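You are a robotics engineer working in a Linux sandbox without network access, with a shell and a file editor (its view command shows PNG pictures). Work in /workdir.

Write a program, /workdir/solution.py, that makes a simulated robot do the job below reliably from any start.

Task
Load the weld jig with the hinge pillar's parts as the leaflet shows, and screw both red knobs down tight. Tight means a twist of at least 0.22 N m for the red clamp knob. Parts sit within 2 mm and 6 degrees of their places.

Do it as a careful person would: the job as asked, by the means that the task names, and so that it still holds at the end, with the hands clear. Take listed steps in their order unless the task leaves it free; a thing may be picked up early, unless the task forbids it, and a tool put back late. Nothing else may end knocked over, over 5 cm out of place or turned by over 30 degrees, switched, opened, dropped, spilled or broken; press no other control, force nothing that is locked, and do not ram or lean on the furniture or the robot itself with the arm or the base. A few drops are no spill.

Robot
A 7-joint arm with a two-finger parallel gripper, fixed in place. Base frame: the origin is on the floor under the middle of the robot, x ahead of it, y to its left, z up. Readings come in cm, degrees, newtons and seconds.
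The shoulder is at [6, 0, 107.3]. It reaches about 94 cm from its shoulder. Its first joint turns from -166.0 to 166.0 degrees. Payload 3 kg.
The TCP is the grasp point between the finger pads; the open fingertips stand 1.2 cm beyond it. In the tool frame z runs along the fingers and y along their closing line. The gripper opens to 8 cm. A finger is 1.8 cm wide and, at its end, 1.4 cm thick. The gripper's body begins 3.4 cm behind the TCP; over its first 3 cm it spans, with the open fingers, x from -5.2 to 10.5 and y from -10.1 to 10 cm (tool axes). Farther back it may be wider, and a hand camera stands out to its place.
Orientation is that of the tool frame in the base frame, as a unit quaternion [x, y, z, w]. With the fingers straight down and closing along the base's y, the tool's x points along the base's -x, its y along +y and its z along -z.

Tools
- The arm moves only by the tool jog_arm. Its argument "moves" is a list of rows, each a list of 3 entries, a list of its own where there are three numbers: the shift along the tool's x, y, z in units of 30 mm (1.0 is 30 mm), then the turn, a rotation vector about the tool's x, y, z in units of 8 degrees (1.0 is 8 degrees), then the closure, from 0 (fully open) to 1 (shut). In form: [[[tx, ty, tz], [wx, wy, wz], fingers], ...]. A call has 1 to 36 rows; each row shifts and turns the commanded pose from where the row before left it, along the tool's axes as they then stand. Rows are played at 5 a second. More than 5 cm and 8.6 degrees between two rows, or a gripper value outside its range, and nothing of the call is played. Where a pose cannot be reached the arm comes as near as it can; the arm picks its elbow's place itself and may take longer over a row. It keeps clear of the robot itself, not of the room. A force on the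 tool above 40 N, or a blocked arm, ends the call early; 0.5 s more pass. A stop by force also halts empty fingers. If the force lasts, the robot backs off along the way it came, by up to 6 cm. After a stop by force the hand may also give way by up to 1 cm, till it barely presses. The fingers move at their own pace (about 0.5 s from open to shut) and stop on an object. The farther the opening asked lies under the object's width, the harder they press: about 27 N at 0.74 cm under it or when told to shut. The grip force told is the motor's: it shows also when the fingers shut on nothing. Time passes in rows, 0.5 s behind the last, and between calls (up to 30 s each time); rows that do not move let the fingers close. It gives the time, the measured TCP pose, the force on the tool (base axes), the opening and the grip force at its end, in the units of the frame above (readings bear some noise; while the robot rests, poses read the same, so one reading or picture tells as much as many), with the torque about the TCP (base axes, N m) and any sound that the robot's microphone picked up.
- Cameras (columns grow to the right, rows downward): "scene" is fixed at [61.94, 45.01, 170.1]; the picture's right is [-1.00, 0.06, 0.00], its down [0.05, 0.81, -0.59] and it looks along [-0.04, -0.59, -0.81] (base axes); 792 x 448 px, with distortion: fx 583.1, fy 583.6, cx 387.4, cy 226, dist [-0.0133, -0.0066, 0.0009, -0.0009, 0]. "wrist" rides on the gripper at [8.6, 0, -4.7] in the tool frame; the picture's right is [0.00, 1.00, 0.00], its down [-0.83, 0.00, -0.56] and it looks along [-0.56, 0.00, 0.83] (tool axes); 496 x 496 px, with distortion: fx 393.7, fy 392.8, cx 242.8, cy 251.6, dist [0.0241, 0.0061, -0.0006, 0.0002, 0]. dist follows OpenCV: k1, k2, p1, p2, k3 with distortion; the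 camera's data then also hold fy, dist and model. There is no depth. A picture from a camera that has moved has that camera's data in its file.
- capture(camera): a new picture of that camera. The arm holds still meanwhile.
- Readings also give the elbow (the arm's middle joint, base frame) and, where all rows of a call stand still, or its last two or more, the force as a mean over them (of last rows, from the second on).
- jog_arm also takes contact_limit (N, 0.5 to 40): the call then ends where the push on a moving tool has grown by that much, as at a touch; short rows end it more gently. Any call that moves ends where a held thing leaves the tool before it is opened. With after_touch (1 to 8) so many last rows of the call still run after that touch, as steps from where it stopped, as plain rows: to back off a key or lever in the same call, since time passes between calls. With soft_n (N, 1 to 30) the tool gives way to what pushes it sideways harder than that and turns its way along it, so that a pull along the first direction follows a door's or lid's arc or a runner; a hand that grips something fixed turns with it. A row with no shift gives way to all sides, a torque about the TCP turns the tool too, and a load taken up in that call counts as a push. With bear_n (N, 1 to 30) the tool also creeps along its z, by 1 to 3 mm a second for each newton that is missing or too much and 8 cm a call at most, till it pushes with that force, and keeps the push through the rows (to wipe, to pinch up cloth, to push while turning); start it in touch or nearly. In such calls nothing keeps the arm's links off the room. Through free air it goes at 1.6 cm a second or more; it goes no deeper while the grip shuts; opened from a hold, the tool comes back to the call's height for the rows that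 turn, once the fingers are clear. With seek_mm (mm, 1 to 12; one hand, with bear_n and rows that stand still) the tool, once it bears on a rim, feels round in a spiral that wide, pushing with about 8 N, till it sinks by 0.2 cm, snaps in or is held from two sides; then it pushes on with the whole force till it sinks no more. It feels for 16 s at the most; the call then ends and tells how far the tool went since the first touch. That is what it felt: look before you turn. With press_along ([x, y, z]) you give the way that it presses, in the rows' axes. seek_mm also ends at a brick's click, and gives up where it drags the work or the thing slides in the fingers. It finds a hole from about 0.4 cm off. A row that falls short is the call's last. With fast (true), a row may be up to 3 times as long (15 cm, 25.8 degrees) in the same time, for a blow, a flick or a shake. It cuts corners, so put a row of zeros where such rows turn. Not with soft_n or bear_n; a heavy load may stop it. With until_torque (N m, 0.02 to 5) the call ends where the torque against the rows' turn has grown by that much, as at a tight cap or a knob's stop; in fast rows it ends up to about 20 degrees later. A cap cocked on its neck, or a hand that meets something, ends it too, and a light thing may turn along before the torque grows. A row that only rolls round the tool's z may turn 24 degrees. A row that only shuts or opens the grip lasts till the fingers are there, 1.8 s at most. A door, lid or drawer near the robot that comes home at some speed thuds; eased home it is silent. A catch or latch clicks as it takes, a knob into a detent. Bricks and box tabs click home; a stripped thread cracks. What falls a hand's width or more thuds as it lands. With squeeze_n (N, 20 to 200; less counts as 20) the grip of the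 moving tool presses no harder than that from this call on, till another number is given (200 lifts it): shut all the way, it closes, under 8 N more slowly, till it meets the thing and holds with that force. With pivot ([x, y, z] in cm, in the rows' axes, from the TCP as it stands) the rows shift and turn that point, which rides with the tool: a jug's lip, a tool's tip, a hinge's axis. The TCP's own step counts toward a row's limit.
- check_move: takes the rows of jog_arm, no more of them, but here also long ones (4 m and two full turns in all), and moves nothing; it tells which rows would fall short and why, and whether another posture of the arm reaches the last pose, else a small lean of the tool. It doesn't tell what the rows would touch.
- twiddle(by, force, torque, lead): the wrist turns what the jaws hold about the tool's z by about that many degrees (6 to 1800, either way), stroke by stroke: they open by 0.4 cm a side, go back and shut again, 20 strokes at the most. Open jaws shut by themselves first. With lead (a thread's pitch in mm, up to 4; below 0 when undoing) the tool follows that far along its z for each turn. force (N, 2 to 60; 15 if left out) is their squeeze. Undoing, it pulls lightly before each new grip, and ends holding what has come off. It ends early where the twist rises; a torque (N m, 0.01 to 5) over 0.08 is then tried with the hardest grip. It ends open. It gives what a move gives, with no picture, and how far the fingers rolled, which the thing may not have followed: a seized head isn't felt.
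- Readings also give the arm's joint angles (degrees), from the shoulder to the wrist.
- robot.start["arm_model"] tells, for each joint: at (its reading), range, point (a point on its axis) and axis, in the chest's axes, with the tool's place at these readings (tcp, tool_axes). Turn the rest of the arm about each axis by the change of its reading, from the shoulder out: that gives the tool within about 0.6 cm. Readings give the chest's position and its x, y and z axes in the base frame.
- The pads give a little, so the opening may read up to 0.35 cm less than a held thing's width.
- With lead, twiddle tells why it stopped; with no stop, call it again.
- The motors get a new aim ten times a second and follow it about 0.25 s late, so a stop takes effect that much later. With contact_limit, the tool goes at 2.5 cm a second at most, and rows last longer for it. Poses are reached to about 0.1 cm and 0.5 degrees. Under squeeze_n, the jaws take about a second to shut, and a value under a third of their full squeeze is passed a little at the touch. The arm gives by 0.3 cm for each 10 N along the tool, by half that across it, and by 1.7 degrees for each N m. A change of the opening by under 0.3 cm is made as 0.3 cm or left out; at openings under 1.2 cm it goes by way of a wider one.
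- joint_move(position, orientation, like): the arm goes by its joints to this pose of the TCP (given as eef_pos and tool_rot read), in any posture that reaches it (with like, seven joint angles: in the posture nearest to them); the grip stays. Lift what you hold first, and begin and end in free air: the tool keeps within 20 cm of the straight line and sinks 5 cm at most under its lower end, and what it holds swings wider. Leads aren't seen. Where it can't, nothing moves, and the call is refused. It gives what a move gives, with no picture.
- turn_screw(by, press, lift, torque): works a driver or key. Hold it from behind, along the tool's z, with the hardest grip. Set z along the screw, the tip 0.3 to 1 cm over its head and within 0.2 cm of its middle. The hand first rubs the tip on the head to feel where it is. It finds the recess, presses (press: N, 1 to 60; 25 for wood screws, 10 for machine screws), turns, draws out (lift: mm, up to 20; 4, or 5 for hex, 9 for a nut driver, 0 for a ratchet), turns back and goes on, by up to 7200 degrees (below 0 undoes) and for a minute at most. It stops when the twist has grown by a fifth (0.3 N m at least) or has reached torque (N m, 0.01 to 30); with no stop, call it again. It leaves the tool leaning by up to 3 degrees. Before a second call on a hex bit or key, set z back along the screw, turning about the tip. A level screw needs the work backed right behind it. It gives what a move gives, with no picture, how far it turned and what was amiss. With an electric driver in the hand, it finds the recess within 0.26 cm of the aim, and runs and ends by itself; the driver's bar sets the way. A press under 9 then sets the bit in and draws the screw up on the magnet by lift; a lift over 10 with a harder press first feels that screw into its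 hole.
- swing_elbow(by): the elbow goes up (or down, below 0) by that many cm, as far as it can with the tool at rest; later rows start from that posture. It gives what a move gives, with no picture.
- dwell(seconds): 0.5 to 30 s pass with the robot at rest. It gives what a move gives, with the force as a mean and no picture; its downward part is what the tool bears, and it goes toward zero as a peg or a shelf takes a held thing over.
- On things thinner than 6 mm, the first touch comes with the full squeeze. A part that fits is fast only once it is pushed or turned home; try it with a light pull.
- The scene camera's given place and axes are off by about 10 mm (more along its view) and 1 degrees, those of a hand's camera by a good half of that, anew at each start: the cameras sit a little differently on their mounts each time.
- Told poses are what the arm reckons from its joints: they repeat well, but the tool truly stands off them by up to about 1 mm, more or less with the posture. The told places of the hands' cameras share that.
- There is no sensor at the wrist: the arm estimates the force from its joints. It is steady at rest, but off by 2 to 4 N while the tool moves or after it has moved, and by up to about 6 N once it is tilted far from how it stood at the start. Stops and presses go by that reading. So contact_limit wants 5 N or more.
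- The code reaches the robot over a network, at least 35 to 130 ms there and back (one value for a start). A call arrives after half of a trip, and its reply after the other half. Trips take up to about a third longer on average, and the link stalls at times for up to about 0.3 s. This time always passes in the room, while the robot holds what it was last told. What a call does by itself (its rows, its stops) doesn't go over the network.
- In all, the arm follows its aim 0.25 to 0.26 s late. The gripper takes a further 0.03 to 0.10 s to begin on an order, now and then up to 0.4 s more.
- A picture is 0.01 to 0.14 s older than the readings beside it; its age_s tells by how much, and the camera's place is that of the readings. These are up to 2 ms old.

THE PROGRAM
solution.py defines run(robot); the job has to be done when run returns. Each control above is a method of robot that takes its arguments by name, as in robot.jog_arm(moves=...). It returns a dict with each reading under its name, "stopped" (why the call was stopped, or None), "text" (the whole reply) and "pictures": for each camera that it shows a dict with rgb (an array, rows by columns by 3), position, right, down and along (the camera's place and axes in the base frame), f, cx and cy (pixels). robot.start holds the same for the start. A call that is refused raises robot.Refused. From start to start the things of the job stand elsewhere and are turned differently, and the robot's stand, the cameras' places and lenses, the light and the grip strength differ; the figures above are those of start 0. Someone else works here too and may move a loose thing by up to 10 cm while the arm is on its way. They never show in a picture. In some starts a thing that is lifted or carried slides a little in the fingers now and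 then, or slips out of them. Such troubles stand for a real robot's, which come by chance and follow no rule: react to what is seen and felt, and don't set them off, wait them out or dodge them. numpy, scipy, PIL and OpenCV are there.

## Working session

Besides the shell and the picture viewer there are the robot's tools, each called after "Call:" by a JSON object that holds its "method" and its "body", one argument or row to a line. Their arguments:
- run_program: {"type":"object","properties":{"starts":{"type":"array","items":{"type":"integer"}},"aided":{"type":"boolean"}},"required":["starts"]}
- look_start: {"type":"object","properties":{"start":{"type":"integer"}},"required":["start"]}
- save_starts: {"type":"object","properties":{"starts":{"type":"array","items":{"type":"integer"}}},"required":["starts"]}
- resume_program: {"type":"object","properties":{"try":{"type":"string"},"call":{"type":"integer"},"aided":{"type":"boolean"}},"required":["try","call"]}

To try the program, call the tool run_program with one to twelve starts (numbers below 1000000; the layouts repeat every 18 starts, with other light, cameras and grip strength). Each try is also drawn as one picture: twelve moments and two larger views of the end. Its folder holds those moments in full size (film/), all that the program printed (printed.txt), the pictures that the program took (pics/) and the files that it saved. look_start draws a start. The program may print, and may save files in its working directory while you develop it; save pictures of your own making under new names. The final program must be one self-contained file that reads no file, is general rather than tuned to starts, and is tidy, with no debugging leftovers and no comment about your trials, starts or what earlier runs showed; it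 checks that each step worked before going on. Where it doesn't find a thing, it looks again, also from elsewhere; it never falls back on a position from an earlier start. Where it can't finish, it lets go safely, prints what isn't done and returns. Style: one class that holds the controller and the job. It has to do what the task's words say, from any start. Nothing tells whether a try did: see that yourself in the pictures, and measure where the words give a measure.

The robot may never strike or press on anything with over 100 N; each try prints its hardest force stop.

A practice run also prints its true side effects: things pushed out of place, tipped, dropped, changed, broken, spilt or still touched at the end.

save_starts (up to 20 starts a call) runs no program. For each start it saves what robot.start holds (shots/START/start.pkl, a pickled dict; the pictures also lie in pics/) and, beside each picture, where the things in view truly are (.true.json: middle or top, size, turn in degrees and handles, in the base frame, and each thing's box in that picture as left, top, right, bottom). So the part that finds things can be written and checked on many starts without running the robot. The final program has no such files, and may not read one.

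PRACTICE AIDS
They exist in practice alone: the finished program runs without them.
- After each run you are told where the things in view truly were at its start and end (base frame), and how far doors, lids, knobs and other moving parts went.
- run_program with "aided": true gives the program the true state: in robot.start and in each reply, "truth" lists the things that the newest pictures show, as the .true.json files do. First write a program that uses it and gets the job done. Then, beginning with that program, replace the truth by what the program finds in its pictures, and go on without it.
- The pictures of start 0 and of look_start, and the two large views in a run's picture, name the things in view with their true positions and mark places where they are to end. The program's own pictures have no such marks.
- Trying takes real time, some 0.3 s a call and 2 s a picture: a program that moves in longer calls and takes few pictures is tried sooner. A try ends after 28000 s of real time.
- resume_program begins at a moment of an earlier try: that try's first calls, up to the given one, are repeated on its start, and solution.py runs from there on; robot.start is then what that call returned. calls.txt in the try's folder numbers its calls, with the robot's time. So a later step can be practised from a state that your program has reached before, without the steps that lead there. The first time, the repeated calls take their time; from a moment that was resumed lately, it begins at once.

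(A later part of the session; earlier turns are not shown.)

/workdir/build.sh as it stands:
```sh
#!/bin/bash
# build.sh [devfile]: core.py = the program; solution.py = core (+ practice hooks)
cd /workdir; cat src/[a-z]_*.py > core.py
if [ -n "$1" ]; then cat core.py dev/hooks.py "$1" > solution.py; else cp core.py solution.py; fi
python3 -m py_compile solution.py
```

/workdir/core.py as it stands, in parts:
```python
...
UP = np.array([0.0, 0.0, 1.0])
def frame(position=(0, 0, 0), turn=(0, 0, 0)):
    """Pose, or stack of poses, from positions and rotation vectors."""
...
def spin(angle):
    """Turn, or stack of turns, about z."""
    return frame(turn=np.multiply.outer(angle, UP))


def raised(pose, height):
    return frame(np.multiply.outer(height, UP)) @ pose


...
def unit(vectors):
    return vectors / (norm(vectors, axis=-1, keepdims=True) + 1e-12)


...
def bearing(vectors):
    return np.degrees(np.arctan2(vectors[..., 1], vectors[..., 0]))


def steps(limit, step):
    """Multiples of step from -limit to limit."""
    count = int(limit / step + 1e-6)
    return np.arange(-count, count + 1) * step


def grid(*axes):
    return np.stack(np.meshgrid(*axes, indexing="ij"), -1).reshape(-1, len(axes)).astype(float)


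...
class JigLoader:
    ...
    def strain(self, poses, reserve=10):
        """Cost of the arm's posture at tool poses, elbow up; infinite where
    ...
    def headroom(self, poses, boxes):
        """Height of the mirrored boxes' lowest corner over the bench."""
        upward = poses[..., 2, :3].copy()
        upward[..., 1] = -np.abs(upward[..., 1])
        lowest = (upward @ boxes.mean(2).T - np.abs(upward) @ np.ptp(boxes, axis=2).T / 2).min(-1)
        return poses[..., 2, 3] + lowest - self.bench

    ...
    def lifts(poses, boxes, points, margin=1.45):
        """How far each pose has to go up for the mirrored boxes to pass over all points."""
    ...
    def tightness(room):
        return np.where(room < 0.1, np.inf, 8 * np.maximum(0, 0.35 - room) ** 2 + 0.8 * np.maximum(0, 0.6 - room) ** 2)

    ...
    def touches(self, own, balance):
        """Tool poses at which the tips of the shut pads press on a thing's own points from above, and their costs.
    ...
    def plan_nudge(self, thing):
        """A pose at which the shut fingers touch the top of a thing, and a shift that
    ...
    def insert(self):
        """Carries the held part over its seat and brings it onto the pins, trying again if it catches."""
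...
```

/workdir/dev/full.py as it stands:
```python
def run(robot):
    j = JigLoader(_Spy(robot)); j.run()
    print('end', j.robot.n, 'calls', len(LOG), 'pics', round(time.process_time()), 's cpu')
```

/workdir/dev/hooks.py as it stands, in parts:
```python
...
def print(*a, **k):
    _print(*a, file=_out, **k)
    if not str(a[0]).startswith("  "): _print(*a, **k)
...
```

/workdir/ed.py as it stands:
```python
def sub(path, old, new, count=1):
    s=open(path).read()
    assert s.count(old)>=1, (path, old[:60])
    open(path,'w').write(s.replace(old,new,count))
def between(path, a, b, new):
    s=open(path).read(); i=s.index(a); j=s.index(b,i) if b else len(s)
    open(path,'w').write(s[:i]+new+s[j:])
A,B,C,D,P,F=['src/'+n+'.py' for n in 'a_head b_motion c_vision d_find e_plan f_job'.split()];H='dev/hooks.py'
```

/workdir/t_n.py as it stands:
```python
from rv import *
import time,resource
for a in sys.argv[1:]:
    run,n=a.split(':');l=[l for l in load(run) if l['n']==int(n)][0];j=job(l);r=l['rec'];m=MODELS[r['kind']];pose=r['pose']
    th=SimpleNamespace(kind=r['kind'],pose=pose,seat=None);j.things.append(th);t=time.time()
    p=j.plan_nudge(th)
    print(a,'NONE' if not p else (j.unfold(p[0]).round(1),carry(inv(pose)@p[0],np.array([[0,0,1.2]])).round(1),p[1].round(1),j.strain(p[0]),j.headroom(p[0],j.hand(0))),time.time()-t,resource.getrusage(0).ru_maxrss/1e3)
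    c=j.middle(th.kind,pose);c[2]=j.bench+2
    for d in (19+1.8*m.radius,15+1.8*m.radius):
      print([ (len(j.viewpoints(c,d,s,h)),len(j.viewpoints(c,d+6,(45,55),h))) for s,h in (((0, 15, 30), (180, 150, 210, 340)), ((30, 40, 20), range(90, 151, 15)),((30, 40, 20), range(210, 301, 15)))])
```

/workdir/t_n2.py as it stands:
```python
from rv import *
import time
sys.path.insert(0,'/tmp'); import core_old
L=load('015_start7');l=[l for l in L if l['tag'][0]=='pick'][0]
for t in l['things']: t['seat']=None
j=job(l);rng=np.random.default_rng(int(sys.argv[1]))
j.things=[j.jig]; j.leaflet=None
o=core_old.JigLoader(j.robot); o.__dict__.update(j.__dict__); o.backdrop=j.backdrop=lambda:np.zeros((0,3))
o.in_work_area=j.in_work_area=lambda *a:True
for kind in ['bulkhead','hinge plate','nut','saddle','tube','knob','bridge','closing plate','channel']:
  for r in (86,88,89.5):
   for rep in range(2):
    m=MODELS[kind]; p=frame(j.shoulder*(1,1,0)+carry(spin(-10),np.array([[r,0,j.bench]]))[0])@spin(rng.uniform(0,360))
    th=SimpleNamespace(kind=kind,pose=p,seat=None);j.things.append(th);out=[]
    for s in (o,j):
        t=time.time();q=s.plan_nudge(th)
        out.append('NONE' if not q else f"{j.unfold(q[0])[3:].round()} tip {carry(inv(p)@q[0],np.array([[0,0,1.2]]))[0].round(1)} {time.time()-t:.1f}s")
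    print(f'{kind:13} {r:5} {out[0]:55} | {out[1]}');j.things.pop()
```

```bash
cd /workdir && cat > /tmp/e8.py <<'EOF'
from ed import *
between(P, "    def touches(", "    def plan_nudge(", '''    def touches(self, own, balance):
        """Tool poses at which the tips of the shut pads press on a thing's own points from above, and their costs:
        they are best low down and near its balance. To reach a far thing they lean out, and touch its near half."""
        hand, inward = self.hand(0), unit((self.shoulder - balance) * (1, 1, 0))
        pads, across = hand[:1] * np.array([[1], [0.3], [1]]), steps(1.2, 0.4)
        near, aside, heading, lean = np.r_[grid(across, across, np.arange(90, 361, 15), steps(15, 15)),
                                           grid(np.arange(-1.2, 6, 0.2), across, [360], (-20, -35, -48))].T
        offsets = np.outer(near, inward) + np.outer(aside, np.cross(UP, inward))
        tools = frame(balance + offsets) @ spin(heading + bearing(-inward))
        tools = tools @ frame(turn=np.outer(lean, (0, 1, 0))) @ frame(turn=(180, 0, 0))
        lift, on_pads, drawn = (np.maximum(self.lifts(frame(way * inward) @ tools, boxes, own, -0.05), -9)
                                for way, boxes in ((0, hand[:1]), (0, pads), (0.4, pads)))
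        tools = raised(tools, lift + 0.05)
        height, lean = self.headroom(tools, hand), np.abs(lean)
        cost = self.strain(tools) + norm(offsets, axis=1) + self.tightness(height) + height
        return tools, cost + 0.05 * lean + (10 + lean) * (lift - np.minimum(on_pads, drawn))

''')
EOF
PYTHONPATH=. python3 /tmp/e8.py && ./build.sh dev/full.py && python3 t_n.py 028_start125:50 022_start122:73; python3 t_n2.py 1
```

```text
028_start125:50 (array([ 78.3,  38.6,  75.6, 210.6,  12.8,  -7.8]), array([[0.2, 0.2, 0.5]]), array([-1.7, -4.2,  0. ]), array(0.396), np.float64(0.2865299166005286)) 0.6939117908477783 228.032
[(1, 6), (0, 2), (5, 8)]
[(0, 4), (0, 0), (3, 8)]
022_start122:73 (array([ 78.5,  49.4,  77.8, 360. ,  19.7, -28.9]), array([[ 2. , -0.4,  2.7]]), array([-3.2, -3.2,  0. ]), array(1.23), np.float64(2.152571997989611)) 0.6240453720092773 233.748
[(1, 6), (0, 4), (0, 4)]
[(1, 6), (0, 3), (0, 3)]
bulkhead         86 [360.  -4. -20.] tip [0.5 0.5 2.9] 0.1s                 | [360.  -4. -20.] tip [0.5 0.5 2.9] 0.3s
bulkhead         86 [360.  -6. -34.] tip [ 0.3 -0.1  0.7] 0.1s              | [360.  -6. -34.] tip [ 0.3 -0.1  0.7] 0.3s
bulkhead         88 [360.  -6. -35.] tip [-0.2 -0.7  0.7] 0.1s              | [361.  -6. -35.] tip [-0.5  0.6  0.6] 0.3s
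bulkhead         88 [360.  -6. -34.] tip [ 0.3 -0.1  0.7] 0.1s              | [360.  -6. -34.] tip [ 0.3 -0.1  0.7] 0.3s
bulkhead       89.5 [360.  -6. -35.] tip [ 1.2 -0.1  3. ] 0.1s              | [360.  -6. -35.] tip [ 1.2 -0.1  3. ] 0.3s
bulkhead       89.5 [360.  -6. -34.] tip [ 0.5 -0.1  3.1] 0.1s              | [360.  -6. -34.] tip [ 0.5 -0.1  3.1] 0.3s
hinge plate      86 [360.  -6. -34.] tip [ 1.1 -0.5  0.8] 0.2s              | [360.  -6. -34.] tip [ 1.1 -0.5  0.8] 0.5s
hinge plate      86 [360.  -3. -20.] tip [0.7 0.3 0.6] 0.2s                 | [361.  -3. -20.] tip [0.3 0.6 0.6] 0.5s
hinge plate      88 [360.  -6. -34.] tip [-0.5 -0.5  0.8] 0.2s              | [359.  -6. -34.] tip [-0.5 -0.5  0.8] 0.4s
hinge plate      88 [360.  -6. -34.] tip [ 0.1 -0.5  0.8] 0.2s              | [361.  -6. -34.] tip [ 0.1 -0.5  0.8] 0.5s
hinge plate    89.5 [360.  -6. -34.] tip [-0.  -0.9  0.8] 0.2s              | [359.  -6. -34.] tip [-0.  -0.9  0.8] 0.4s
hinge plate    89.5 [360.  -6. -34.] tip [ 2.2 -0.5  2.7] 0.2s              | [360.  -6. -34.] tip [ 2.2 -0.5  2.7] 0.4s
nut              86 [360.  -6. -34.] tip [-0.2 -0.2  1.7] 0.1s              | [360.  -6. -34.] tip [-0.2 -0.2  1.7] 0.1s
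nut              86 [360.  -6. -34.] tip [-0.5  1.   1.7] 0.1s              | [360.  -6. -34.] tip [0.6 1.4 1.7] 0.1s
nut              88 [360.  -6. -34.] tip [-1.  -0.2  1.7] 0.1s              | [360.  -6. -34.] tip [-0.1 -0.3  1.7] 0.1s
nut              88 [360.  -6. -34.] tip [-0.3 -0.   1.7] 0.1s              | [360.  -6. -34.] tip [-0.3 -0.   1.7] 0.1s
nut            89.5 [360.  -6. -34.] tip [-0.4  0.6  1.3] 0.0s              | [360.  -6. -34.] tip [-0.4  0.6  1.3] 0.1s
nut            89.5 [360.  -6. -34.] tip [0.6 0.3 1.3] 0.0s                 | [360.  -6. -34.] tip [0.6 0.3 1.3] 0.1s
saddle           86 [360.  -6. -34.] tip [-0.3 -0.7  2.1] 0.2s              | [360.  -6. -34.] tip [-0.3 -0.7  2.1] 0.6s
saddle           86 [360.  -6. -34.] tip [-0.2 -0.7  2.1] 0.2s              | [360.  -6. -34.] tip [-0.2 -0.7  2.1] 0.5s
saddle           88 [360.  -6. -34.] tip [0.1 0.7 2.1] 0.2s                 | [360.  -6. -34.] tip [0.1 0.7 2.1] 0.5s
saddle           88 [360.  -6. -34.] tip [-0.2 -0.6  2.1] 0.2s              | [360.  -6. -34.] tip [-0.2 -0.6  2.1] 0.5s
saddle         89.5 [360.  -6. -34.] tip [ 0.6 -0.9  2.1] 0.2s              | [359.  -6. -34.] tip [ 0.6 -0.9  2.1] 0.5s
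saddle         89.5 [360.  -6. -34.] tip [-0.5  0.   2. ] 0.2s              | [360.  -6. -34.] tip [-0.5  0.   2. ] 0.6s
tube             86 [360.  -6. -34.] tip [ 0.5 -0.8  4.6] 0.1s              | [361.  -6. -34.] tip [ 0.5 -0.8  4.6] 0.2s
tube             86 [360.  -6. -34.] tip [-0.8  0.5  4.5] 0.1s              | [359.  -6. -34.] tip [-0.8  0.5  4.5] 0.2s
tube             88 [360.  -6. -34.] tip [-1.   0.   4.7] 0.1s              | [360.  -6. -34.] tip [-1.   0.   4.7] 0.2s
tube             88 [360.  -6. -34.] tip [-0.7 -0.7  4.7] 0.1s              | [360.  -6. -34.] tip [-0.7 -0.7  4.7] 0.2s
tube           89.5 [360.  -6. -34.] tip [ 0.  -0.1  4.7] 0.1s              | [360.  -6. -34.] tip [ 0.  -0.1  4.7] 0.2s
tube           89.5 [360.  -6. -34.] tip [ 0.1 -0.4  4.7] 0.1s              | [360.  -6. -34.] tip [ 0.1 -0.4  4.7] 0.2s
knob             86 [360.  -6. -34.] tip [-1.2 -0.1  2.9] 0.1s              | [360.  -6. -34.] tip [-0.2 -0.4  2.9] 0.4s
knob             86 [360.  -3. -20.] tip [-0.2 -0.4  2.7] 0.2s              | [360.  -3. -20.] tip [-0.2 -0.4  2.7] 0.3s
knob             88 [360.  -6. -34.] tip [-0.4 -0.2  2.9] 0.1s              | [360.  -6. -34.] tip [-0.4 -0.2  2.9] 0.3s
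knob             88 [360.  -6. -34.] tip [-0.7  0.4  2.9] 0.1s              | [359.  -6. -34.] tip [-0.7  0.4  2.9] 0.3s
knob           89.5 [360.  -6. -34.] tip [0.8 0.3 2.9] 0.1s                 | [361.  -6. -34.] tip [0.8 0.3 2.9] 0.3s
knob           89.5 [360.  -6. -34.] tip [-0.6  0.6  2.8] 0.1s              | [359.  -6. -34.] tip [-0.6  0.6  2.8] 0.3s
bridge           86 [360.  -6. -34.] tip [ 1.  -0.   3.1] 0.2s              | [360.  -6. -34.] tip [ 1.  -0.   3.1] 0.5s
bridge           86 [360.  -6. -34.] tip [-0.7  0.7  3.1] 0.2s              | [360.  -6. -34.] tip [-0.7  0.7  3.1] 0.4s
bridge           88 [360.  -6. -34.] tip [-0.7  0.3  3.1] 0.2s              | [360.  -6. -34.] tip [-0.7  0.3  3.1] 0.5s
bridge           88 [360.  -6. -34.] tip [ 0.6 -0.4  3.1] 0.2s              | [360.  -6. -34.] tip [ 0.6 -0.4  3.1] 0.5s
bridge         89.5 [360.  -6. -34.] tip [-0.7 -1.2  3.1] 0.2s              | [359.  -6. -34.] tip [-0.7 -1.2  3.1] 0.4s
bridge         89.5 [360.  -6. -34.] tip [-0.5 -0.5  3. ] 0.2s              | [360.  -6. -34.] tip [-0.5 -0.5  3. ] 0.4s
closing plate    86 [360.  -6. -34.] tip [-0.8  0.7  2.7] 0.5s              | [360.  -6. -34.] tip [-0.8  0.7  2.7] 2.1s
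closing plate    86 [360.  -6. -34.] tip [-0.3 -1.1  2.7] 0.7s              | [360.  -6. -34.] tip [-0.3 -1.1  2.7] 1.9s
closing plate    88 [360.  -6. -34.] tip [-0.9 -0.4  1.9] 0.7s              | [360.  -6. -34.] tip [-0.9 -0.4  1.9] 1.9s
closing plate    88 [360.  -6. -34.] tip [-1.1  0.3  2.7] 0.7s              | [360.  -6. -34.] tip [-1.1  0.3  2.7] 1.9s
closing plate  89.5 [360.  -6. -34.] tip [ 1.4 -1.6  2. ] 0.6s              | [359.  -6. -34.] tip [ 1.4 -1.6  2. ] 1.6s
closing plate  89.5 [360.  -3. -20.] tip [-2.  -4.1  0.4] 0.6s              | [359.  -3. -20.] tip [-2.  -4.1  0.4] 1.7s
channel          86 [360.  -3. -20.] tip [-0.5  2.9  3.2] 0.9s              | [359.  -3. -20.] tip [-0.5  2.9  3.2] 3.1s
channel          86 [360.  -3. -20.] tip [-1.2  0.4  0.4] 1.1s              | [359.  -3. -20.] tip [-1.2  0.4  0.4] 3.2s
channel          88 [360.  -3. -20.] tip [ 1.4 -4.   3. ] 1.1s              | [360.  -3. -20.] tip [ 1.4 -4.   3. ] 3.2s
channel          88 [360.  -3. -20.] tip [ 0.1 -2.9  3.2] 1.0s              | [361.  -3. -20.] tip [ 0.1 -2.9  3.2] 2.9s
channel        89.5 [360.  -3. -20.] tip [-0.8  3.9  3. ] 1.1s              | [360.  -3. -20.] tip [-0.8  3.9  3. ] 3.1s
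channel        89.5 [360.  -6. -34.] tip [-2.  -2.9  3.4] 1.1s              | [361.  -6. -34.] tip [-0.3 -3.   3.4] 3.0s
```

```bash
cd /workdir && cat >> t_n2.py <<'EOF'
import resource; print('rss',resource.getrusage(0).ru_maxrss/1e3)
EOF
python3 - <<'EOF'
import sys; sys.path.insert(0,'.')
from ed import *
sub(P, '''        pads, across = hand[:1] * np.array([[1], [0.3], [1]]), steps(1.2, 0.4)
''', '''        pads, across = hand[:1] * np.array([[1], [0.3], [1]]), steps(1.2, 0.4)
        own = own[norm(own - balance, axis=1) < 8]
''')
EOF
./build.sh dev/full.py; python3 t_n2.py 1 | tail -8; timeout 550 python3 t_leaf.py 1 36 | tail -40
```

```text
closing plate  89.5 [360.  -3. -20.] tip [-2.  -4.1  0.4] 0.6s              | [359.  -3. -20.] tip [-2.  -4.1  0.4] 1.5s
channel          86 [360.  -3. -20.] tip [-0.5  2.9  3.2] 1.0s              | [359.  -3. -20.] tip [-0.5  2.9  3.2] 1.1s
channel          86 [360.  -3. -20.] tip [-1.2  0.4  0.4] 1.0s              | [359.  -3. -20.] tip [-1.2  0.4  0.4] 1.2s
channel          88 [360.  -3. -20.] tip [ 1.4 -4.   3. ] 0.8s              | [360.  -3. -20.] tip [ 1.4 -4.   3. ] 1.0s
channel          88 [360.  -3. -20.] tip [ 0.1 -2.9  3.2] 1.1s              | [361.  -3. -20.] tip [ 0.1 -2.9  3.2] 1.1s
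channel        89.5 [360.  -3. -20.] tip [-0.8  3.9  3. ] 1.0s              | [360.  -3. -20.] tip [-0.8  3.9  3. ] 1.2s
channel        89.5 [360.  -6. -34.] tip [-2.  -2.9  3.4] 1.0s              | [361.  -6. -34.] tip [-0.3 -3.   3.4] 1.2s
rss 447.432
124 closing plate r85 L[-33.  -3.] stage nudge ok  [4, 4, 4]
123 hinge plate r80 L[28. -3.] fit cost 2.0 [d 3.1 n 17 inf 0 z 12 0.0s][d 1.6 n 35 inf 0 z 9 0.1s] [5, 7, 10]
125 bridge r70 L[-9. -6.] stage cost 1.6 [d 3.8 n 19 inf 0 z 12 0.0s][d 1.9 n 27 inf 0 z 7 0.1s] [9, 14, 19]
130 bridge r78 L[31. 14.] fit cost 1.3 [d 2.0 n 24 inf 0 z 12 0.1s][d 2.0 n 34 inf 0 z 13 0.2s] [1, 0, 16]
120 tube r69 L[-16.  -8.] fit cost 0.7 [d 5.6 n 14 inf 0 z 12 0.0s][d 3.4 n 21 inf 0 z 14 0.1s] [9, 15, 20]
131 bulkhead r75 L[30. -3.] fit cost 1.6 [d 2.8 n 23 inf 0 z 12 0.0s][d 1.6 n 26 inf 0 z 11 0.1s] [6, 14, 20]
123 tube r79 L[27. -4.] fit cost 1.2 [d 4.1 n 14 inf 0 z 12 0.0s][d 2.4 n 27 inf 0 z 14 0.2s] [6, 11, 16]
123 hinge plate r75 L[-32.  -3.] fit cost 2.7 [d 4.1 n 14 inf 0 z 12 0.0s][d 3.2 n 17 inf 0 z 9 0.1s] [6, 15, 18]
127 bridge r81 L[-27.   1.] fit cost 2.2 [d 2.2 n 26 inf 0 z 12 0.1s][d 0.7 n 34 inf 0 z 13 0.1s] [5, 7, 6]
119 hinge plate r77 L[-28.  -3.] fit cost 4.2 [d 2.7 n 13 inf 0 z 12 0.0s][d 2.0 n 18 inf 0 z 9 0.1s] [6, 14, 16]
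131 knob r72 L[-6. -6.] fit cost 0.2 [d 5.0 n 9 inf 0 z 12 0.0s][d 3.2 n 12 inf 0 z 14 0.1s] [8, 15, 19]
124 bridge r85 L[29. 11.] stage cost 4.8 [d 1.7 n 25 inf 0 z 12 0.1s][d 0.7 n 68 inf 0 z 11 0.3s] [0, 0, 3]
130 nut r78 L[28. 15.] fit cost 2.7 [d 0.6 n 25 inf 0 z 12 0.0s][d 0.6 n 49 inf 0 z 12 0.2s] [0, 0, 4]
124 tube r76 L[-19.  -4.] fit cost 0.7 [d 3.7 n 13 inf 0 z 12 0.0s][d 1.9 n 20 inf 0 z 14 0.1s] [5, 14, 15]
131 closing plate r83 L[-32.  -6.] stage cost 5.0 [d 5.5 n 35 inf 0 z 12 0.0s][d 1.8 n 60 inf 0 z 12 0.3s] [4, 5, 5]
123 tube r68 L[-2. -6.] fit cost 0.6 [d 5.1 n 9 inf 0 z 12 0.0s][d 3.7 n 16 inf 0 z 14 0.1s] [9, 15, 21]
128 hinge plate r79 L[-26.  -8.] fit cost 2.1 [d 6.1 n 38 inf 0 z 12 0.0s][d 3.8 n 34 inf 0 z 10 0.2s] [5, 11, 14]
130 tube r86 L[-27.  12.] stage nudge NONE  [0, 0, 0]
123 bridge r68 L[-6. -6.] fit cost 4.8 [d 3.2 n 22 inf 0 z 12 0.1s][d 1.3 n 22 inf 0 z 14 0.1s] [9, 14, 21]
127 bulkhead r81 L[-28.   0.] fit cost 4.8 [d 2.8 n 18 inf 0 z 12 0.0s][d 1.5 n 29 inf 0 z 12 0.2s] [5, 8, 6]
120 closing plate r84 L[-32.  -1.] fit cost 5.2 [d 5.6 n 31 inf 0 z 12 0.0s][d 1.9 n 32 inf 0 z 12 0.2s] [4, 5, 5]
121 nut r68 L[18. -7.] fit cost 1.6 [d 4.7 n 10 inf 0 z 12 0.0s][d 3.1 n 15 inf 0 z 9 0.1s] [9, 15, 21]
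128 bulkhead r81 L[30.  5.] fit cost 2.2 [d 3.7 n 16 inf 0 z 12 0.0s][d 1.1 n 30 inf 0 z 11 0.2s] [3, 1, 7]
121 nut r67 L[16. -7.] fit cost 1.6 [d 4.7 n 12 inf 0 z 12 0.0s][d 3.2 n 15 inf 0 z 9 0.1s] [9, 15, 21]
123 bridge r79 L[-30.   3.] fit cost 1.4 [d 3.6 n 14 inf 0 z 12 0.0s][d 2.7 n 26 inf 0 z 13 0.1s] [5, 10, 7]
125 closing plate r77 L[-27. -11.] fit cost 1.5 [d 4.9 n 27 inf 0 z 12 0.0s][d 2.1 n 29 inf 0 z 12 0.2s] [5, 14, 17]
127 bulkhead r70 L[-20.  -8.] fit cost 1.5 [d 3.1 n 14 inf 0 z 12 0.0s][d 1.6 n 24 inf 0 z 11 0.1s] [9, 15, 20]
120 bridge r67 L[-3. -6.] stage cost 5.3 [d 2.9 n 13 inf 0 z 12 0.1s][d 1.3 n 37 inf 0 z 8 0.2s] [8, 14, 19]
119 knob r70 L[-19.  -7.] fit cost 0.2 [d 5.1 n 11 inf 0 z 12 0.0s][d 3.2 n 13 inf 0 z 14 0.1s] [9, 15, 21]
126 knob r69 L[23. -7.] fit cost 0.3 [d 5.0 n 10 inf 0 z 12 0.0s][d 3.6 n 17 inf 0 z 14 0.1s] [9, 15, 21]
127 bulkhead r80 L[-26.   1.] fit cost 1.8 [d 3.6 n 15 inf 0 z 12 0.0s][d 1.3 n 35 inf 0 z 12 0.2s] [5, 8, 5]
131 closing plate r78 L[33. -0.] fit cost 1.7 [d 1.8 n 21 inf 0 z 12 0.0s][d 1.7 n 40 inf 0 z 12 0.2s] [5, 14, 15]
131 nut r76 L[-18.  -6.] fit cost 1.4 [d 3.0 n 12 inf 0 z 12 0.0s][d 1.6 n 14 inf 0 z 9 0.1s] [5, 14, 17]
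126 tube r70 L[11. -7.] fit cost 0.6 [d 5.4 n 10 inf 0 z 12 0.0s][d 3.5 n 14 inf 0 z 14 0.1s] [9, 15, 20]
123 saddle r71 L[-30.  -6.] fit cost 1.3 [d 3.0 n 19 inf 0 z 12 0.0s][d 2.6 n 38 inf 0 z 11 0.2s] [9, 15, 20]
125 knob r65 L[ 2. -7.] fit cost 0.2 [d 4.3 n 9 inf 0 z 12 0.0s][d 2.6 n 13 inf 0 z 14 0.1s] [9, 15, 20]
```

Call:
{"method": "run_program", "body": {
  "starts": [143,137,138,139,140,148],
  "aided": true
}}

```text
start 143: the program ran to its end; ended at 1071 s after 445 calls; force stops 0; side effects: none; picture: runs/029_start143/film.png
truly, at the start (base frame, cm): long pillar channel middle [15.9, 60.8, 75.5], turned 49.0 degrees; black hinge plate middle [68.3, -1.1, 75.1], turned 6.0 degrees; brown bulkhead middle [-4.0, 68.9, 75.3], turned -165.0 degrees; crush tube middle [50.9, 2.3, 76.1], turned -57.0 degrees; yellow clamp bridge middle [40.7, 52.6, 75.3], turned -134.0 degrees; black hinge plate middle [78.8, 38.9, 75.1], turned 95.0 degrees; brown bulkhead middle [10.1, 77.7, 75.3], turned 20.0 degrees; crush tube middle [37.4, 23.2, 76.1], turned -63.0 degrees; yellow clamp bridge middle [56.3, 37.4, 75.3], turned 68.0 degrees; round weld nut middle [16.8, 46.4, 74.6], turned 36.0 degrees; round weld nut middle [27.7, 33.0, 74.6], turned -136.0 degrees; round weld nut middle [38.0, 14.6, 74.6], turned -96.0 degrees; round weld nut middle [32.3, 29.3, 74.6], turned -149.0 degrees; short closing plate middle [55.3, 18.5, 75.3], turned -123.0 degrees; black saddle bracket middle [77.1, 17.8, 74.8], turned 47.0 degrees; red clamp knob middle [76.0, 28.1, 75.2], turned -169.0 degrees
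truly, at the end (base frame, cm): long pillar channel middle [37.1, 39.9, 77.7], turned 135.0 degrees; black hinge plate middle [29.5, 47.6, 77.5], turned 135.0 degrees; crush tube middle [41.3, 35.8, 78.4], turned 39.0 degrees; yellow clamp bridge middle [33.1, 44.1, 80.6], turned 135.0 degrees; black hinge plate middle [44.8, 32.3, 77.5], turned -45.0 degrees; yellow clamp bridge middle [41.2, 35.8, 80.6], turned 135.0 degrees; round weld nut middle [28.5, 46.3, 77.3], turned 20.0 degrees; round weld nut middle [43.5, 31.3, 77.3], turned -106.0 degrees; round weld nut middle [45.8, 33.6, 77.3], turned -65.0 degrees; round weld nut middle [30.8, 48.5, 77.3], turned -134.0 degrees; short closing plate middle [37.2, 39.9, 80.4], turned -45.0 degrees; black saddle bracket middle [37.2, 39.9, 80.1], turned 135.0 degrees; red clamp knob middle [33.0, 44.1, 83.1], turned -145.0 degrees; red clamp knob middle [41.2, 35.9, 83.1], turned 37.0 degrees; leaflet middle [58.8, 63.3, 87.3], turned -57.0 degrees
The jig is loaded and both knobs are tight.
end 445 calls 109 pics 80 s cpu

start 137: the program ran to its end; ended at 1070 s after 472 calls; force stops 0; side effects: none; picture: runs/029_start137/film.png
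truly, at the start (base frame, cm): long pillar channel middle [27.0, 69.7, 75.5], turned 45.0 degrees; black hinge plate middle [70.3, 1.8, 75.1], turned 67.0 degrees; brown bulkhead middle [12.7, 70.2, 75.3], turned 165.0 degrees; crush tube middle [53.0, 28.7, 76.1], turned 88.0 degrees; yellow clamp bridge middle [66.1, 39.2, 75.3], turned -156.0 degrees; black hinge plate middle [83.8, 22.5, 75.1], turned -113.0 degrees; brown bulkhead middle [17.1, 76.6, 75.3], turned 48.0 degrees; crush tube middle [47.1, 57.3, 76.1], turned 104.0 degrees; yellow clamp bridge middle [50.6, 52.0, 75.3], turned -66.0 degrees; round weld nut middle [8.0, 77.9, 74.6], turned 111.0 degrees; round weld nut middle [41.6, 55.5, 74.6], turned 117.0 degrees; round weld nut middle [38.0, 28.3, 74.6], turned 176.0 degrees; round weld nut middle [42.4, 25.1, 74.6], turned 157.0 degrees; short closing plate middle [63.6, 20.0, 75.3], turned 14.0 degrees; black saddle bracket middle [78.0, 14.1, 74.8], turned 167.0 degrees; red clamp knob middle [60.4, 33.6, 75.2], turned 41.0 degrees
truly, at the end (base frame, cm): long pillar channel middle [40.7, 43.5, 77.7], turned 135.0 degrees; black hinge plate middle [33.0, 51.1, 77.5], turned 134.0 degrees; yellow clamp bridge middle [36.6, 47.5, 80.6], turned 135.0 degrees; black hinge plate middle [48.4, 35.8, 77.5], turned -45.0 degrees; crush tube middle [36.6, 47.6, 78.4], turned 149.0 degrees; yellow clamp bridge middle [44.8, 39.3, 80.6], turned -45.0 degrees; round weld nut middle [32.0, 49.8, 77.3], turned 50.0 degrees; round weld nut middle [34.3, 52.1, 77.3], turned -47.0 degrees; round weld nut middle [47.0, 34.8, 77.3], turned -173.0 degrees; short closing plate middle [40.7, 43.4, 80.4], turned 135.0 degrees; black saddle bracket middle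 [40.7, 43.4, 80.1], turned -45.0 degrees; red clamp knob middle [44.8, 39.4, 83.1], turned 44.0 degrees; red clamp knob middle [36.6, 47.6, 83.1], turned 136.0 degrees; leaflet middle [63.1, 63.9, 87.3], turned -43.0 degrees
The jig is loaded and both knobs are tight.
end 472 calls 116 pics 74 s cpu

start 138: the program ran to its end; ended at 994 s after 422 calls; force stops 0; side effects: none; picture: runs/029_start138/film.png
truly, at the start (base frame, cm): long pillar channel middle [14.9, 62.7, 75.5], turned 38.0 degrees; black hinge plate middle [61.0, -3.8, 75.1], turned -3.0 degrees; brown bulkhead middle [-1.3, 65.2, 75.3], turned 28.0 degrees; crush tube middle [15.7, 49.0, 76.1], turned 148.0 degrees; yellow clamp bridge middle [32.8, 25.9, 75.3], turned -112.0 degrees; black hinge plate middle [67.4, 8.4, 75.1], turned 75.0 degrees; brown bulkhead middle [11.4, 76.7, 75.3], turned 86.0 degrees; crush tube middle [16.3, 38.1, 76.1], turned -4.0 degrees; yellow clamp bridge middle [54.3, 39.8, 75.3], turned -155.0 degrees; round weld nut middle [36.5, 57.4, 74.6], turned -103.0 degrees; round weld nut middle [-2.1, 53.7, 74.6], turned 101.0 degrees; round weld nut middle [33.7, 16.2, 74.6], turned -116.0 degrees; round weld nut middle [19.6, 41.2, 74.6], turned 12.0 degrees; short closing plate middle [52.7, 13.0, 75.3], turned 36.0 degrees; black saddle bracket middle [67.8, 23.3, 74.8], turned 171.0 degrees; red clamp knob middle [62.7, 35.5, 75.2], turned -93.0 degrees
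truly, at the end (base frame, cm): long pillar channel middle [37.2, 40.0, 77.7], turned 135.0 degrees; black hinge plate middle [44.8, 32.2, 77.5], turned -45.0 degrees; crush tube middle [41.2, 35.8, 78.4], turned 178.0 degrees; yellow clamp bridge middle [41.2, 35.8, 80.6], turned -45.0 degrees; black hinge plate middle [29.4, 47.6, 77.5], turned 135.0 degrees; yellow clamp bridge middle [33.0, 44.1, 80.6], turned 135.0 degrees; round weld nut middle [43.5, 31.3, 77.3], turned -103.0 degrees; round weld nut middle [28.5, 46.3, 77.3], turned 26.0 degrees; round weld nut middle [45.7, 33.6, 77.3], turned 139.0 degrees; round weld nut middle [30.7, 48.5, 77.3], turned 12.0 degrees; short closing plate middle [37.1, 40.0, 80.4], turned 135.0 degrees; black saddle bracket middle [37.1, 39.9, 80.1], turned -45.0 degrees; red clamp knob middle [41.2, 35.9, 83.1], turned -107.0 degrees; red clamp knob middle [33.0, 44.1, 83.1], turned -4.0 degrees; leaflet middle [54.4, 65.8, 87.3], turned -46.0 degrees
The jig is loaded and both knobs are tight.
end 422 calls 106 pics 57 s cpu

start 139: the program ran to its end; ended at 1041 s after 446 calls; force stops 0; side effects: none; picture: runs/029_start139/film.png
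truly, at the start (base frame, cm): long pillar channel middle [50.1, 38.3, 75.5], turned 1.0 degrees; black hinge plate middle [38.9, -19.0, 75.1], turned -13.0 degrees; brown bulkhead middle [52.7, 53.6, 75.3], turned 72.0 degrees; crush tube middle [66.4, -17.0, 76.1], turned -21.0 degrees; yellow clamp bridge middle [68.3, 18.5, 75.3], turned 62.0 degrees; black hinge plate middle [56.2, -45.6, 75.1], turned 170.0 degrees; brown bulkhead middle [40.4, 48.6, 75.3], turned -44.0 degrees; crush tube middle [45.8, 16.1, 76.1], turned -150.0 degrees; yellow clamp bridge middle [67.7, -0.7, 75.3], turned 141.0 degrees; round weld nut middle [42.6, 9.4, 74.6], turned 32.0 degrees; round weld nut middle [47.4, 29.7, 74.6], turned 179.0 degrees; round weld nut middle [38.7, -5.8, 74.6], turned 140.0 degrees; round weld nut middle [52.6, -13.5, 74.6], turned 95.0 degrees; short closing plate middle [53.8, -25.2, 75.3], turned 21.0 degrees; black saddle bracket middle [44.2, -44.5, 74.8], turned 90.0 degrees; red clamp knob middle [40.8, -29.5, 75.2], turned 16.0 degrees
truly, at the end (base frame, cm): long pillar channel middle [54.5, 7.0, 77.7], turned 90.0 degrees; black hinge plate middle [54.5, 17.9, 77.5], turned 90.0 degrees; yellow clamp bridge middle [54.5, 12.9, 80.6], turned 90.0 degrees; black hinge plate middle [54.5, -3.9, 77.5], turned -90.0 degrees; yellow clamp bridge middle [54.5, 1.2, 80.6], turned 90.0 degrees; round weld nut middle [56.1, 17.6, 77.3], turned 31.0 degrees; round weld nut middle [52.9, 17.6, 77.3], turned 120.0 degrees; round weld nut middle [56.1, -3.6, 77.3], turned 34.0 degrees; round weld nut middle [52.9, -3.6, 77.3], turned -175.0 degrees; short closing plate middle [54.5, 7.1, 80.4], turned 90.0 degrees; black saddle bracket middle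 [54.5, 7.0, 80.1], turned -91.0 degrees; red clamp knob middle [54.5, 1.2, 83.1], turned 35.0 degrees; red clamp knob middle [54.5, 12.8, 83.1], turned 27.0 degrees; leaflet middle [86.9, 8.9, 87.3], turned -85.0 degrees
The jig is loaded and both knobs are tight.
end 446 calls 110 pics 67 s cpu

start 140: the program ran to its end; ended at 1055 s after 441 calls; force stops 0; side effects: none; picture: runs/029_start140/film.png
truly, at the start (base frame, cm): long pillar channel middle [22.5, 78.1, 75.5], turned 29.0 degrees; black hinge plate middle [47.9, 25.3, 75.1], turned -16.0 degrees; brown bulkhead middle [3.1, 80.5, 75.3], turned 141.0 degrees; crush tube middle [40.1, 36.1, 76.1], turned 79.0 degrees; yellow clamp bridge middle [54.1, 59.0, 75.3], turned 150.0 degrees; black hinge plate middle [74.9, 43.2, 75.1], turned -131.0 degrees; brown bulkhead middle [3.3, 68.2, 75.3], turned -89.0 degrees; crush tube middle [59.1, 13.6, 76.1], turned 0.0 degrees; yellow clamp bridge middle [27.2, 42.3, 75.3], turned 43.0 degrees; round weld nut middle [17.8, 55.6, 74.6], turned -106.0 degrees; round weld nut middle [37.1, 73.0, 74.6], turned 52.0 degrees; round weld nut middle [31.8, 34.4, 74.6], turned -23.0 degrees; round weld nut middle [21.4, 49.9, 74.6], turned 48.0 degrees; short closing plate middle [62.2, 34.4, 75.3], turned -135.0 degrees; black saddle bracket middle [66.9, 10.1, 74.8], turned 35.0 degrees; red clamp knob middle [75.7, 27.7, 75.2], turned 86.0 degrees
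truly, at the end (base frame, cm): long pillar channel middle [40.6, 50.5, 77.7], turned 135.0 degrees; black hinge plate middle [48.3, 42.9, 77.5], turned -45.0 degrees; crush tube middle [36.6, 54.7, 78.4], turned 140.0 degrees; yellow clamp bridge middle [44.7, 46.5, 80.6], turned 135.0 degrees; black hinge plate middle [33.0, 58.3, 77.5], turned 135.0 degrees; yellow clamp bridge middle [36.5, 54.7, 80.6], turned -45.0 degrees; round weld nut middle [34.3, 59.2, 77.3], turned -121.0 degrees; round weld nut middle [32.0, 56.9, 77.3], turned 3.0 degrees; short closing plate middle [40.7, 50.6, 80.4], turned -45.0 degrees; black saddle bracket middle [40.7, 50.6, 80.1], turned 135.0 degrees; red clamp knob middle [44.8, 46.5, 83.1], turned 90.0 degrees; red clamp knob middle [36.5, 54.7, 83.1], turned -85.0 degrees; leaflet middle [65.0, 73.5, 87.3], turned -43.0 degrees
The jig is loaded and both knobs are tight.
end 441 calls 110 pics 79 s cpu

start 148: the program ran to its end; ended at 1004 s after 432 calls; force stops 0; side effects: none; picture: runs/029_start148/film.png
truly, at the start (base frame, cm): long pillar channel middle [61.2, 50.0, 75.5], turned 6.0 degrees; black hinge plate middle [55.7, -29.4, 75.1], turned -74.0 degrees; brown bulkhead middle [48.2, 68.6, 75.3], turned -28.0 degrees; crush tube middle [66.6, 37.3, 76.1], turned 4.0 degrees; yellow clamp bridge middle [66.0, 26.0, 75.3], turned 0.0 degrees; black hinge plate middle [44.3, -27.5, 75.1], turned -147.0 degrees; brown bulkhead middle [58.0, 65.9, 75.3], turned 131.0 degrees; crush tube middle [46.3, 26.9, 76.1], turned -129.0 degrees; yellow clamp bridge middle [58.7, -16.7, 75.3], turned 173.0 degrees; round weld nut middle [38.1, 2.4, 74.6], turned -35.0 degrees; round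 weld nut middle [65.4, 16.6, 74.6], turned 76.0 degrees; round weld nut middle [41.8, 27.4, 74.6], turned -97.0 degrees; round weld nut middle [52.5, 39.8, 74.6], turned 111.0 degrees; short closing plate middle [39.7, -10.0, 75.3], turned -79.0 degrees; black saddle bracket middle [67.9, -20.7, 74.8], turned 12.0 degrees; red clamp knob middle [75.1, -18.2, 75.2], turned 42.0 degrees
truly, at the end (base frame, cm): long pillar channel middle [54.5, 17.0, 77.7], turned 90.0 degrees; black hinge plate middle [54.6, 27.8, 77.5], turned 89.0 degrees; yellow clamp bridge middle [54.5, 22.8, 80.6], turned -90.0 degrees; black hinge plate middle [54.5, 6.2, 77.5], turned -90.0 degrees; crush tube middle [54.5, 22.7, 78.4], turned -84.0 degrees; yellow clamp bridge middle [54.5, 11.1, 80.6], turned -90.0 degrees; round weld nut middle [52.9, 6.4, 77.3], turned 76.0 degrees; round weld nut middle [56.1, 27.6, 77.3], turned -113.0 degrees; round weld nut middle [52.9, 27.6, 77.3], turned 81.0 degrees; short closing plate middle [54.5, 16.9, 80.4], turned 90.0 degrees; black saddle bracket middle [54.5, 16.9, 80.1], turned 90.0 degrees; red clamp knob middle [54.5, 11.2, 83.1], turned -44.0 degrees; red clamp knob middle [54.5, 22.8, 83.1], turned 69.0 degrees; leaflet middle [80.0, 9.7, 87.3], turned -95.0 degrees
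The jig is loaded and both knobs are tight.
end 432 calls 105 pics 63 s cpu
```

```bash
cd /workdir; cat ev.sh; ./ev.sh 029_start143 029_start137 029_start138 029_start139 029_start140 029_start148 2>&1 | cut -c1-200 | head -90
```

```text
#!/bin/bash
# ev.sh RUN... : events
for r in "$@"; do echo "== $r"; grep -E "DROP|recognise|STOP|pick .* False|insert False|inspect .* False|  stage|forget|lower False|load .*False|NONE|nudge|tighten False|start_thread False|Trace|Error" runs/$r/verbose.txt | sed 's/ \[[0-9.]*s\]$//; s/truth-est/te/; s/recognise/rec/; s/stopped in row/row/; s/; the commanded.*//; s/  */ /g' | cut -c1-150 | awk '{k=$1" "$2; if (k==p && $1=="lower") next; p=k; print}'; done
== 029_start143
 plan hinge plate r 82.5 NONE
 plan hinge plate r 82.5 NONE
 nudge hinge plate (array([ 30.1, 29. , 1.7, -133.4, 105.1, 17.6]), array([ 0. , -4.5, 0. ]))
 forget hinge plate #66 at [78.9 38.6 74. ]
 stage hinge plate #66
 rec hinge plate #73 0.45 J [30.3 25.8 1.1] tilt 0 side -44 te [-0.12 -0.03 0.03] yaw -0.0 tilt 0
 plan hinge plate r 79.8 NONE
 forget hinge plate #93 at [11.8 58.7 74.9]
 stage hinge plate #93
 rec hinge plate #100 0.43 J [-31.3 -4.5 1.1] tilt 0 side -12 te [-0.14 -0.07 0.03] yaw 0.4 tilt 0
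== 029_start137
 forget hinge plate #61 at [70.1 1.6 74. ]
 pick hinge plate False #61
 rec hinge plate #68 0.37 J [50.4 -8.5 1.1] tilt 0 side 125 te [ 0.09 -0.12 0.04] yaw 0.2 tilt 0
 STOP #221 row 1: the held thing left the tool
 insert False #221
 forget bulkhead #224 at [12.5 69.5 75.1]
 rec bulkhead #232 0.35 J [-38.4 -1.4 1.3] tilt 0 side -2 te [0.09 0.03 0.04] yaw -0.1 tilt 0
 STOP #242 row 26: the held thing left the tool
 insert False #242
 forget bulkhead #245 at [25.3 40.6 78.9]
 rec bulkhead #252 0.45 J [-11.4 -13. 1.3] tilt 0 side 48 te [ 0.12 -0.04 0.04] yaw -0.5 tilt 0
 STOP #431 row 6: the held thing left the tool
 forget knob #434 at [73.3 32.1 77. ]
 pick knob False #434
 rec knob #441 0.51 J [31.7 14.8 1.2] tilt 0 side 131 te [-28.61 7.77 7.94] yaw 44.0 tilt 0
== 029_start138
 forget hinge plate #61 at [67.3 8.1 74. ]
 pick hinge plate False #61
 rec hinge plate #68 0.40 J [43.8 -0.8 1.1] tilt 0 side -14 te [0.1 0.05 0.02] yaw -0.5 tilt 0
 forget hinge plate #92 at [60.5 -3.8 74. ]
 pick hinge plate False #92
 rec hinge plate #99 0.44 J [ 47.8 -13.9 1.1] tilt 0 side -73 te [ 0.19 -0.04 0.02] yaw 0.5 tilt 0
== 029_start139
 forget hinge plate #64 at [ 38.6 -18.8 74. ]
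 pick hinge plate False #64
 rec hinge plate #71 0.43 J [ 25.9 -15.5 1.1] tilt 0 side -15 te [ 0.02 -0.22 0.02] yaw -0.2 tilt 0
 forget hinge plate #94 at [ 56.3 -45.5 74. ]
 pick hinge plate False #94
 rec hinge plate #101 0.38 J [52.5 1.7 1.1] tilt 0 side 122 te [ 0.09 -0.19 0.02] yaw 0.1 tilt 0
 STOP #232 row 13: the held thing left the tool
 insert False #232
 forget bulkhead #235 at [40.4 32.5 76.8]
 rec bulkhead #242 0.42 J [-28.4 -14. 1.3] tilt 0 side 23 te [ 0.03 -0.1 0.02] yaw 0.1 tilt 0
== 029_start140
 forget hinge plate #81 at [47.6 25.4 74. ]
 pick hinge plate False #81
 rec hinge plate #88 0.40 J [ 23. -12.7 1.1] tilt 0 side -45 te [0.08 0.02 0.03] yaw -0.4 tilt 0
 forget bulkhead #212 at [ 3.2 80.3 74. ]
 pick bulkhead False #212
 rec bulkhead #220 0.41 J [-47.7 -5.4 1.3] tilt 0 side 6 te [0.06 0.08 0.03] yaw 0.6 tilt 0
 forget closing plate #292 at [62.1 34.4 74. ]
 pick closing plate False #292
 rec closing plate #299 0.47 J [23.6 7.9 1.1] tilt 0 side 19 te [0.05 0.04 0.23] yaw -0.1 tilt 0
== 029_start148
 forget hinge plate #78 at [ 55.6 -29.1 74. ]
 pick hinge plate False #78
 rec hinge plate #86 0.38 J [46.4 1.4 1.1] tilt 0 side -13 te [-0.03 -0.02 -0.01] yaw 0.5 tilt 0
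 plan bridge r 65.3 NONE
 stage bridge #331
```

View /workdir/runs/029_start143/film.png

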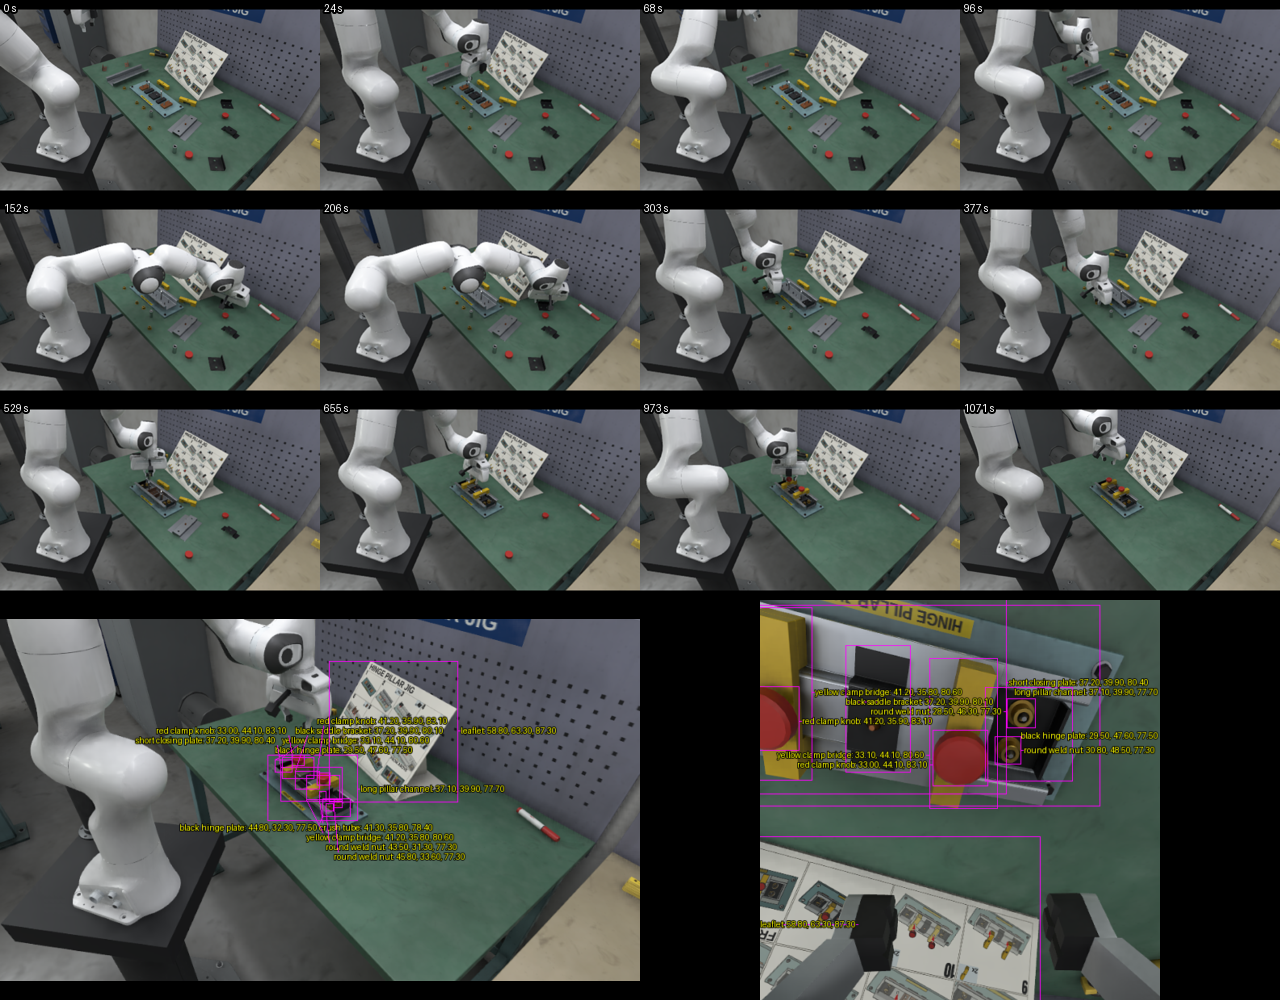

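```bash
cd /workdir && ./build.sh && awk 'length>120 {print FILENAME": "FNR}' src/*.py; python3 - <<'EOF'
import ast,re
s=open('solution.py').read(); t=ast.parse(s)
names=[n.name for n in ast.walk(t) if isinstance(n,ast.FunctionDef)]+[x.id for n in t.body if isinstance(n,ast.Assign) for x in n.targets]
for n in names:
    if len(re.findall(r'\b'+n+r'\b',s))<2: print('unused',n)
# unused locals / args
for f in ast.walk(t):
    if isinstance(f,ast.FunctionDef):
        st={x.id for x in ast.walk(f) if isinstance(x,ast.Name) and isinstance(x.ctx,ast.Store)}|{a.arg for a in f.args.args}
        ld={x.id for x in ast.walk(f) if isinstance(x,ast.Name) and isinstance(x.ctx,ast.Load)}
        u=st-ld-{'_','self'}
        if u: print(f.name,u)
print([f.name for f in ast.walk(t) if isinstance(f,ast.FunctionDef) and not ast.get_docstring(f)])
attrs=set(re.findall(r'self\.(\w+) =',s))
for a in attrs:
    print(a,len(re.findall(r'self\.'+a+r'\b',s)),end='; ')
EOF
python3 -m pyflakes solution.py 2>&1 | head; wc solution.py; sed -n 140,165p src/d_find.py; cat dev/full.py
```

```text
unused __init__
['raised', 'turn_of', 'unit', 'dot', 'angle_between', 'bearing', 'grid', 'circle', 'run', '__init__', 'tool', 'fold', 'glide', 'rise', 'set_fingers', 'obstacles', 'distance', 'near', 'told_eye', 'project', 'finger_boxes', 'normals', 'blurred', 'on_jig', 'note', 'middle', 'loose', 'missing', 'forget', 'tightness', 'seat_pose', 'is_seated', 'open_seats', 'run']
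bias 4; mount 9; shoulder 15; held 24; camera 7; bench 26; aim 25; leaflet 8; things 15; lost 6; robot 7; opening 3; setbacks 16; grasp 17; state 17; jig 26; dice 5; tint 4; 
python3.13: No module named pyflakes
 1642 11288 93664 solution.py
                patches.append(pixels[self.sample(labels, pixels) == label])
        return mask, [patch for patch in patches if len(patch)]

    def detect(self, view, kind):
        """Adds the parts of a kind that stand upright on the bench in a picture."""
        model, probe = MODELS[kind], SimpleNamespace(kind=kind)
        step, mark = 0.15 + 0.03 * model.radius, model.body.mean(0)
        tips = model.body[(model.body @ grid((-1, 1), (-1, 1), [1]).T).argmax(0)]
        mask, patches = self.patches(view, kind, step)
        for patch in patches:
            marks = frame(self.back_project(view, patch, self.bench + mark[2]))
            poses, scores = [np.zeros((0, 4, 4))], [np.zeros(0)]
            for turn in spin(np.arange(0, 360 / model.folds - 3, np.degrees(1.5 * step / model.radius))):
                trials = marks @ turn @ frame(-mark)
                trials = trials[self.sample(mask, self.project(view, tips, trials)).sum(1) >= len(tips) - 1]
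                cover = self.sample(mask, self.project(view, model.body, trials)).mean(1)
                trials, cover = trials[cover > 0.7], cover[cover > 0.7]
                if len(trials):
                    poses.append(trials)
                    scores.append(self.scan(view, probe, trials[len(trials) // 2], trials, 1.5) + 0.3 * cover)
            poses, scores = np.concatenate(poses), np.concatenate(scores)
            scores[scores < 0.45] = -np.inf
            fits = [self.fit([view], probe, pose, (0.5, 0.5, 0, 0, 0, 8), reaches=(4, 3, 2))
                    for pose in self.distinct(model, poses, scores, 4, 3 * step)]
            for pose, share in sorted(fits, key=lambda fit: -fit[1]):
                if share > 0.5 and self.in_work_area(pose[:3, 3]) and not self.occupied(kind, pose):
def run(robot):
    j = JigLoader(_Spy(robot)); j.run()
    print('end', j.robot.n, 'calls', len(LOG), 'pics', round(time.process_time()), 's cpu')
```

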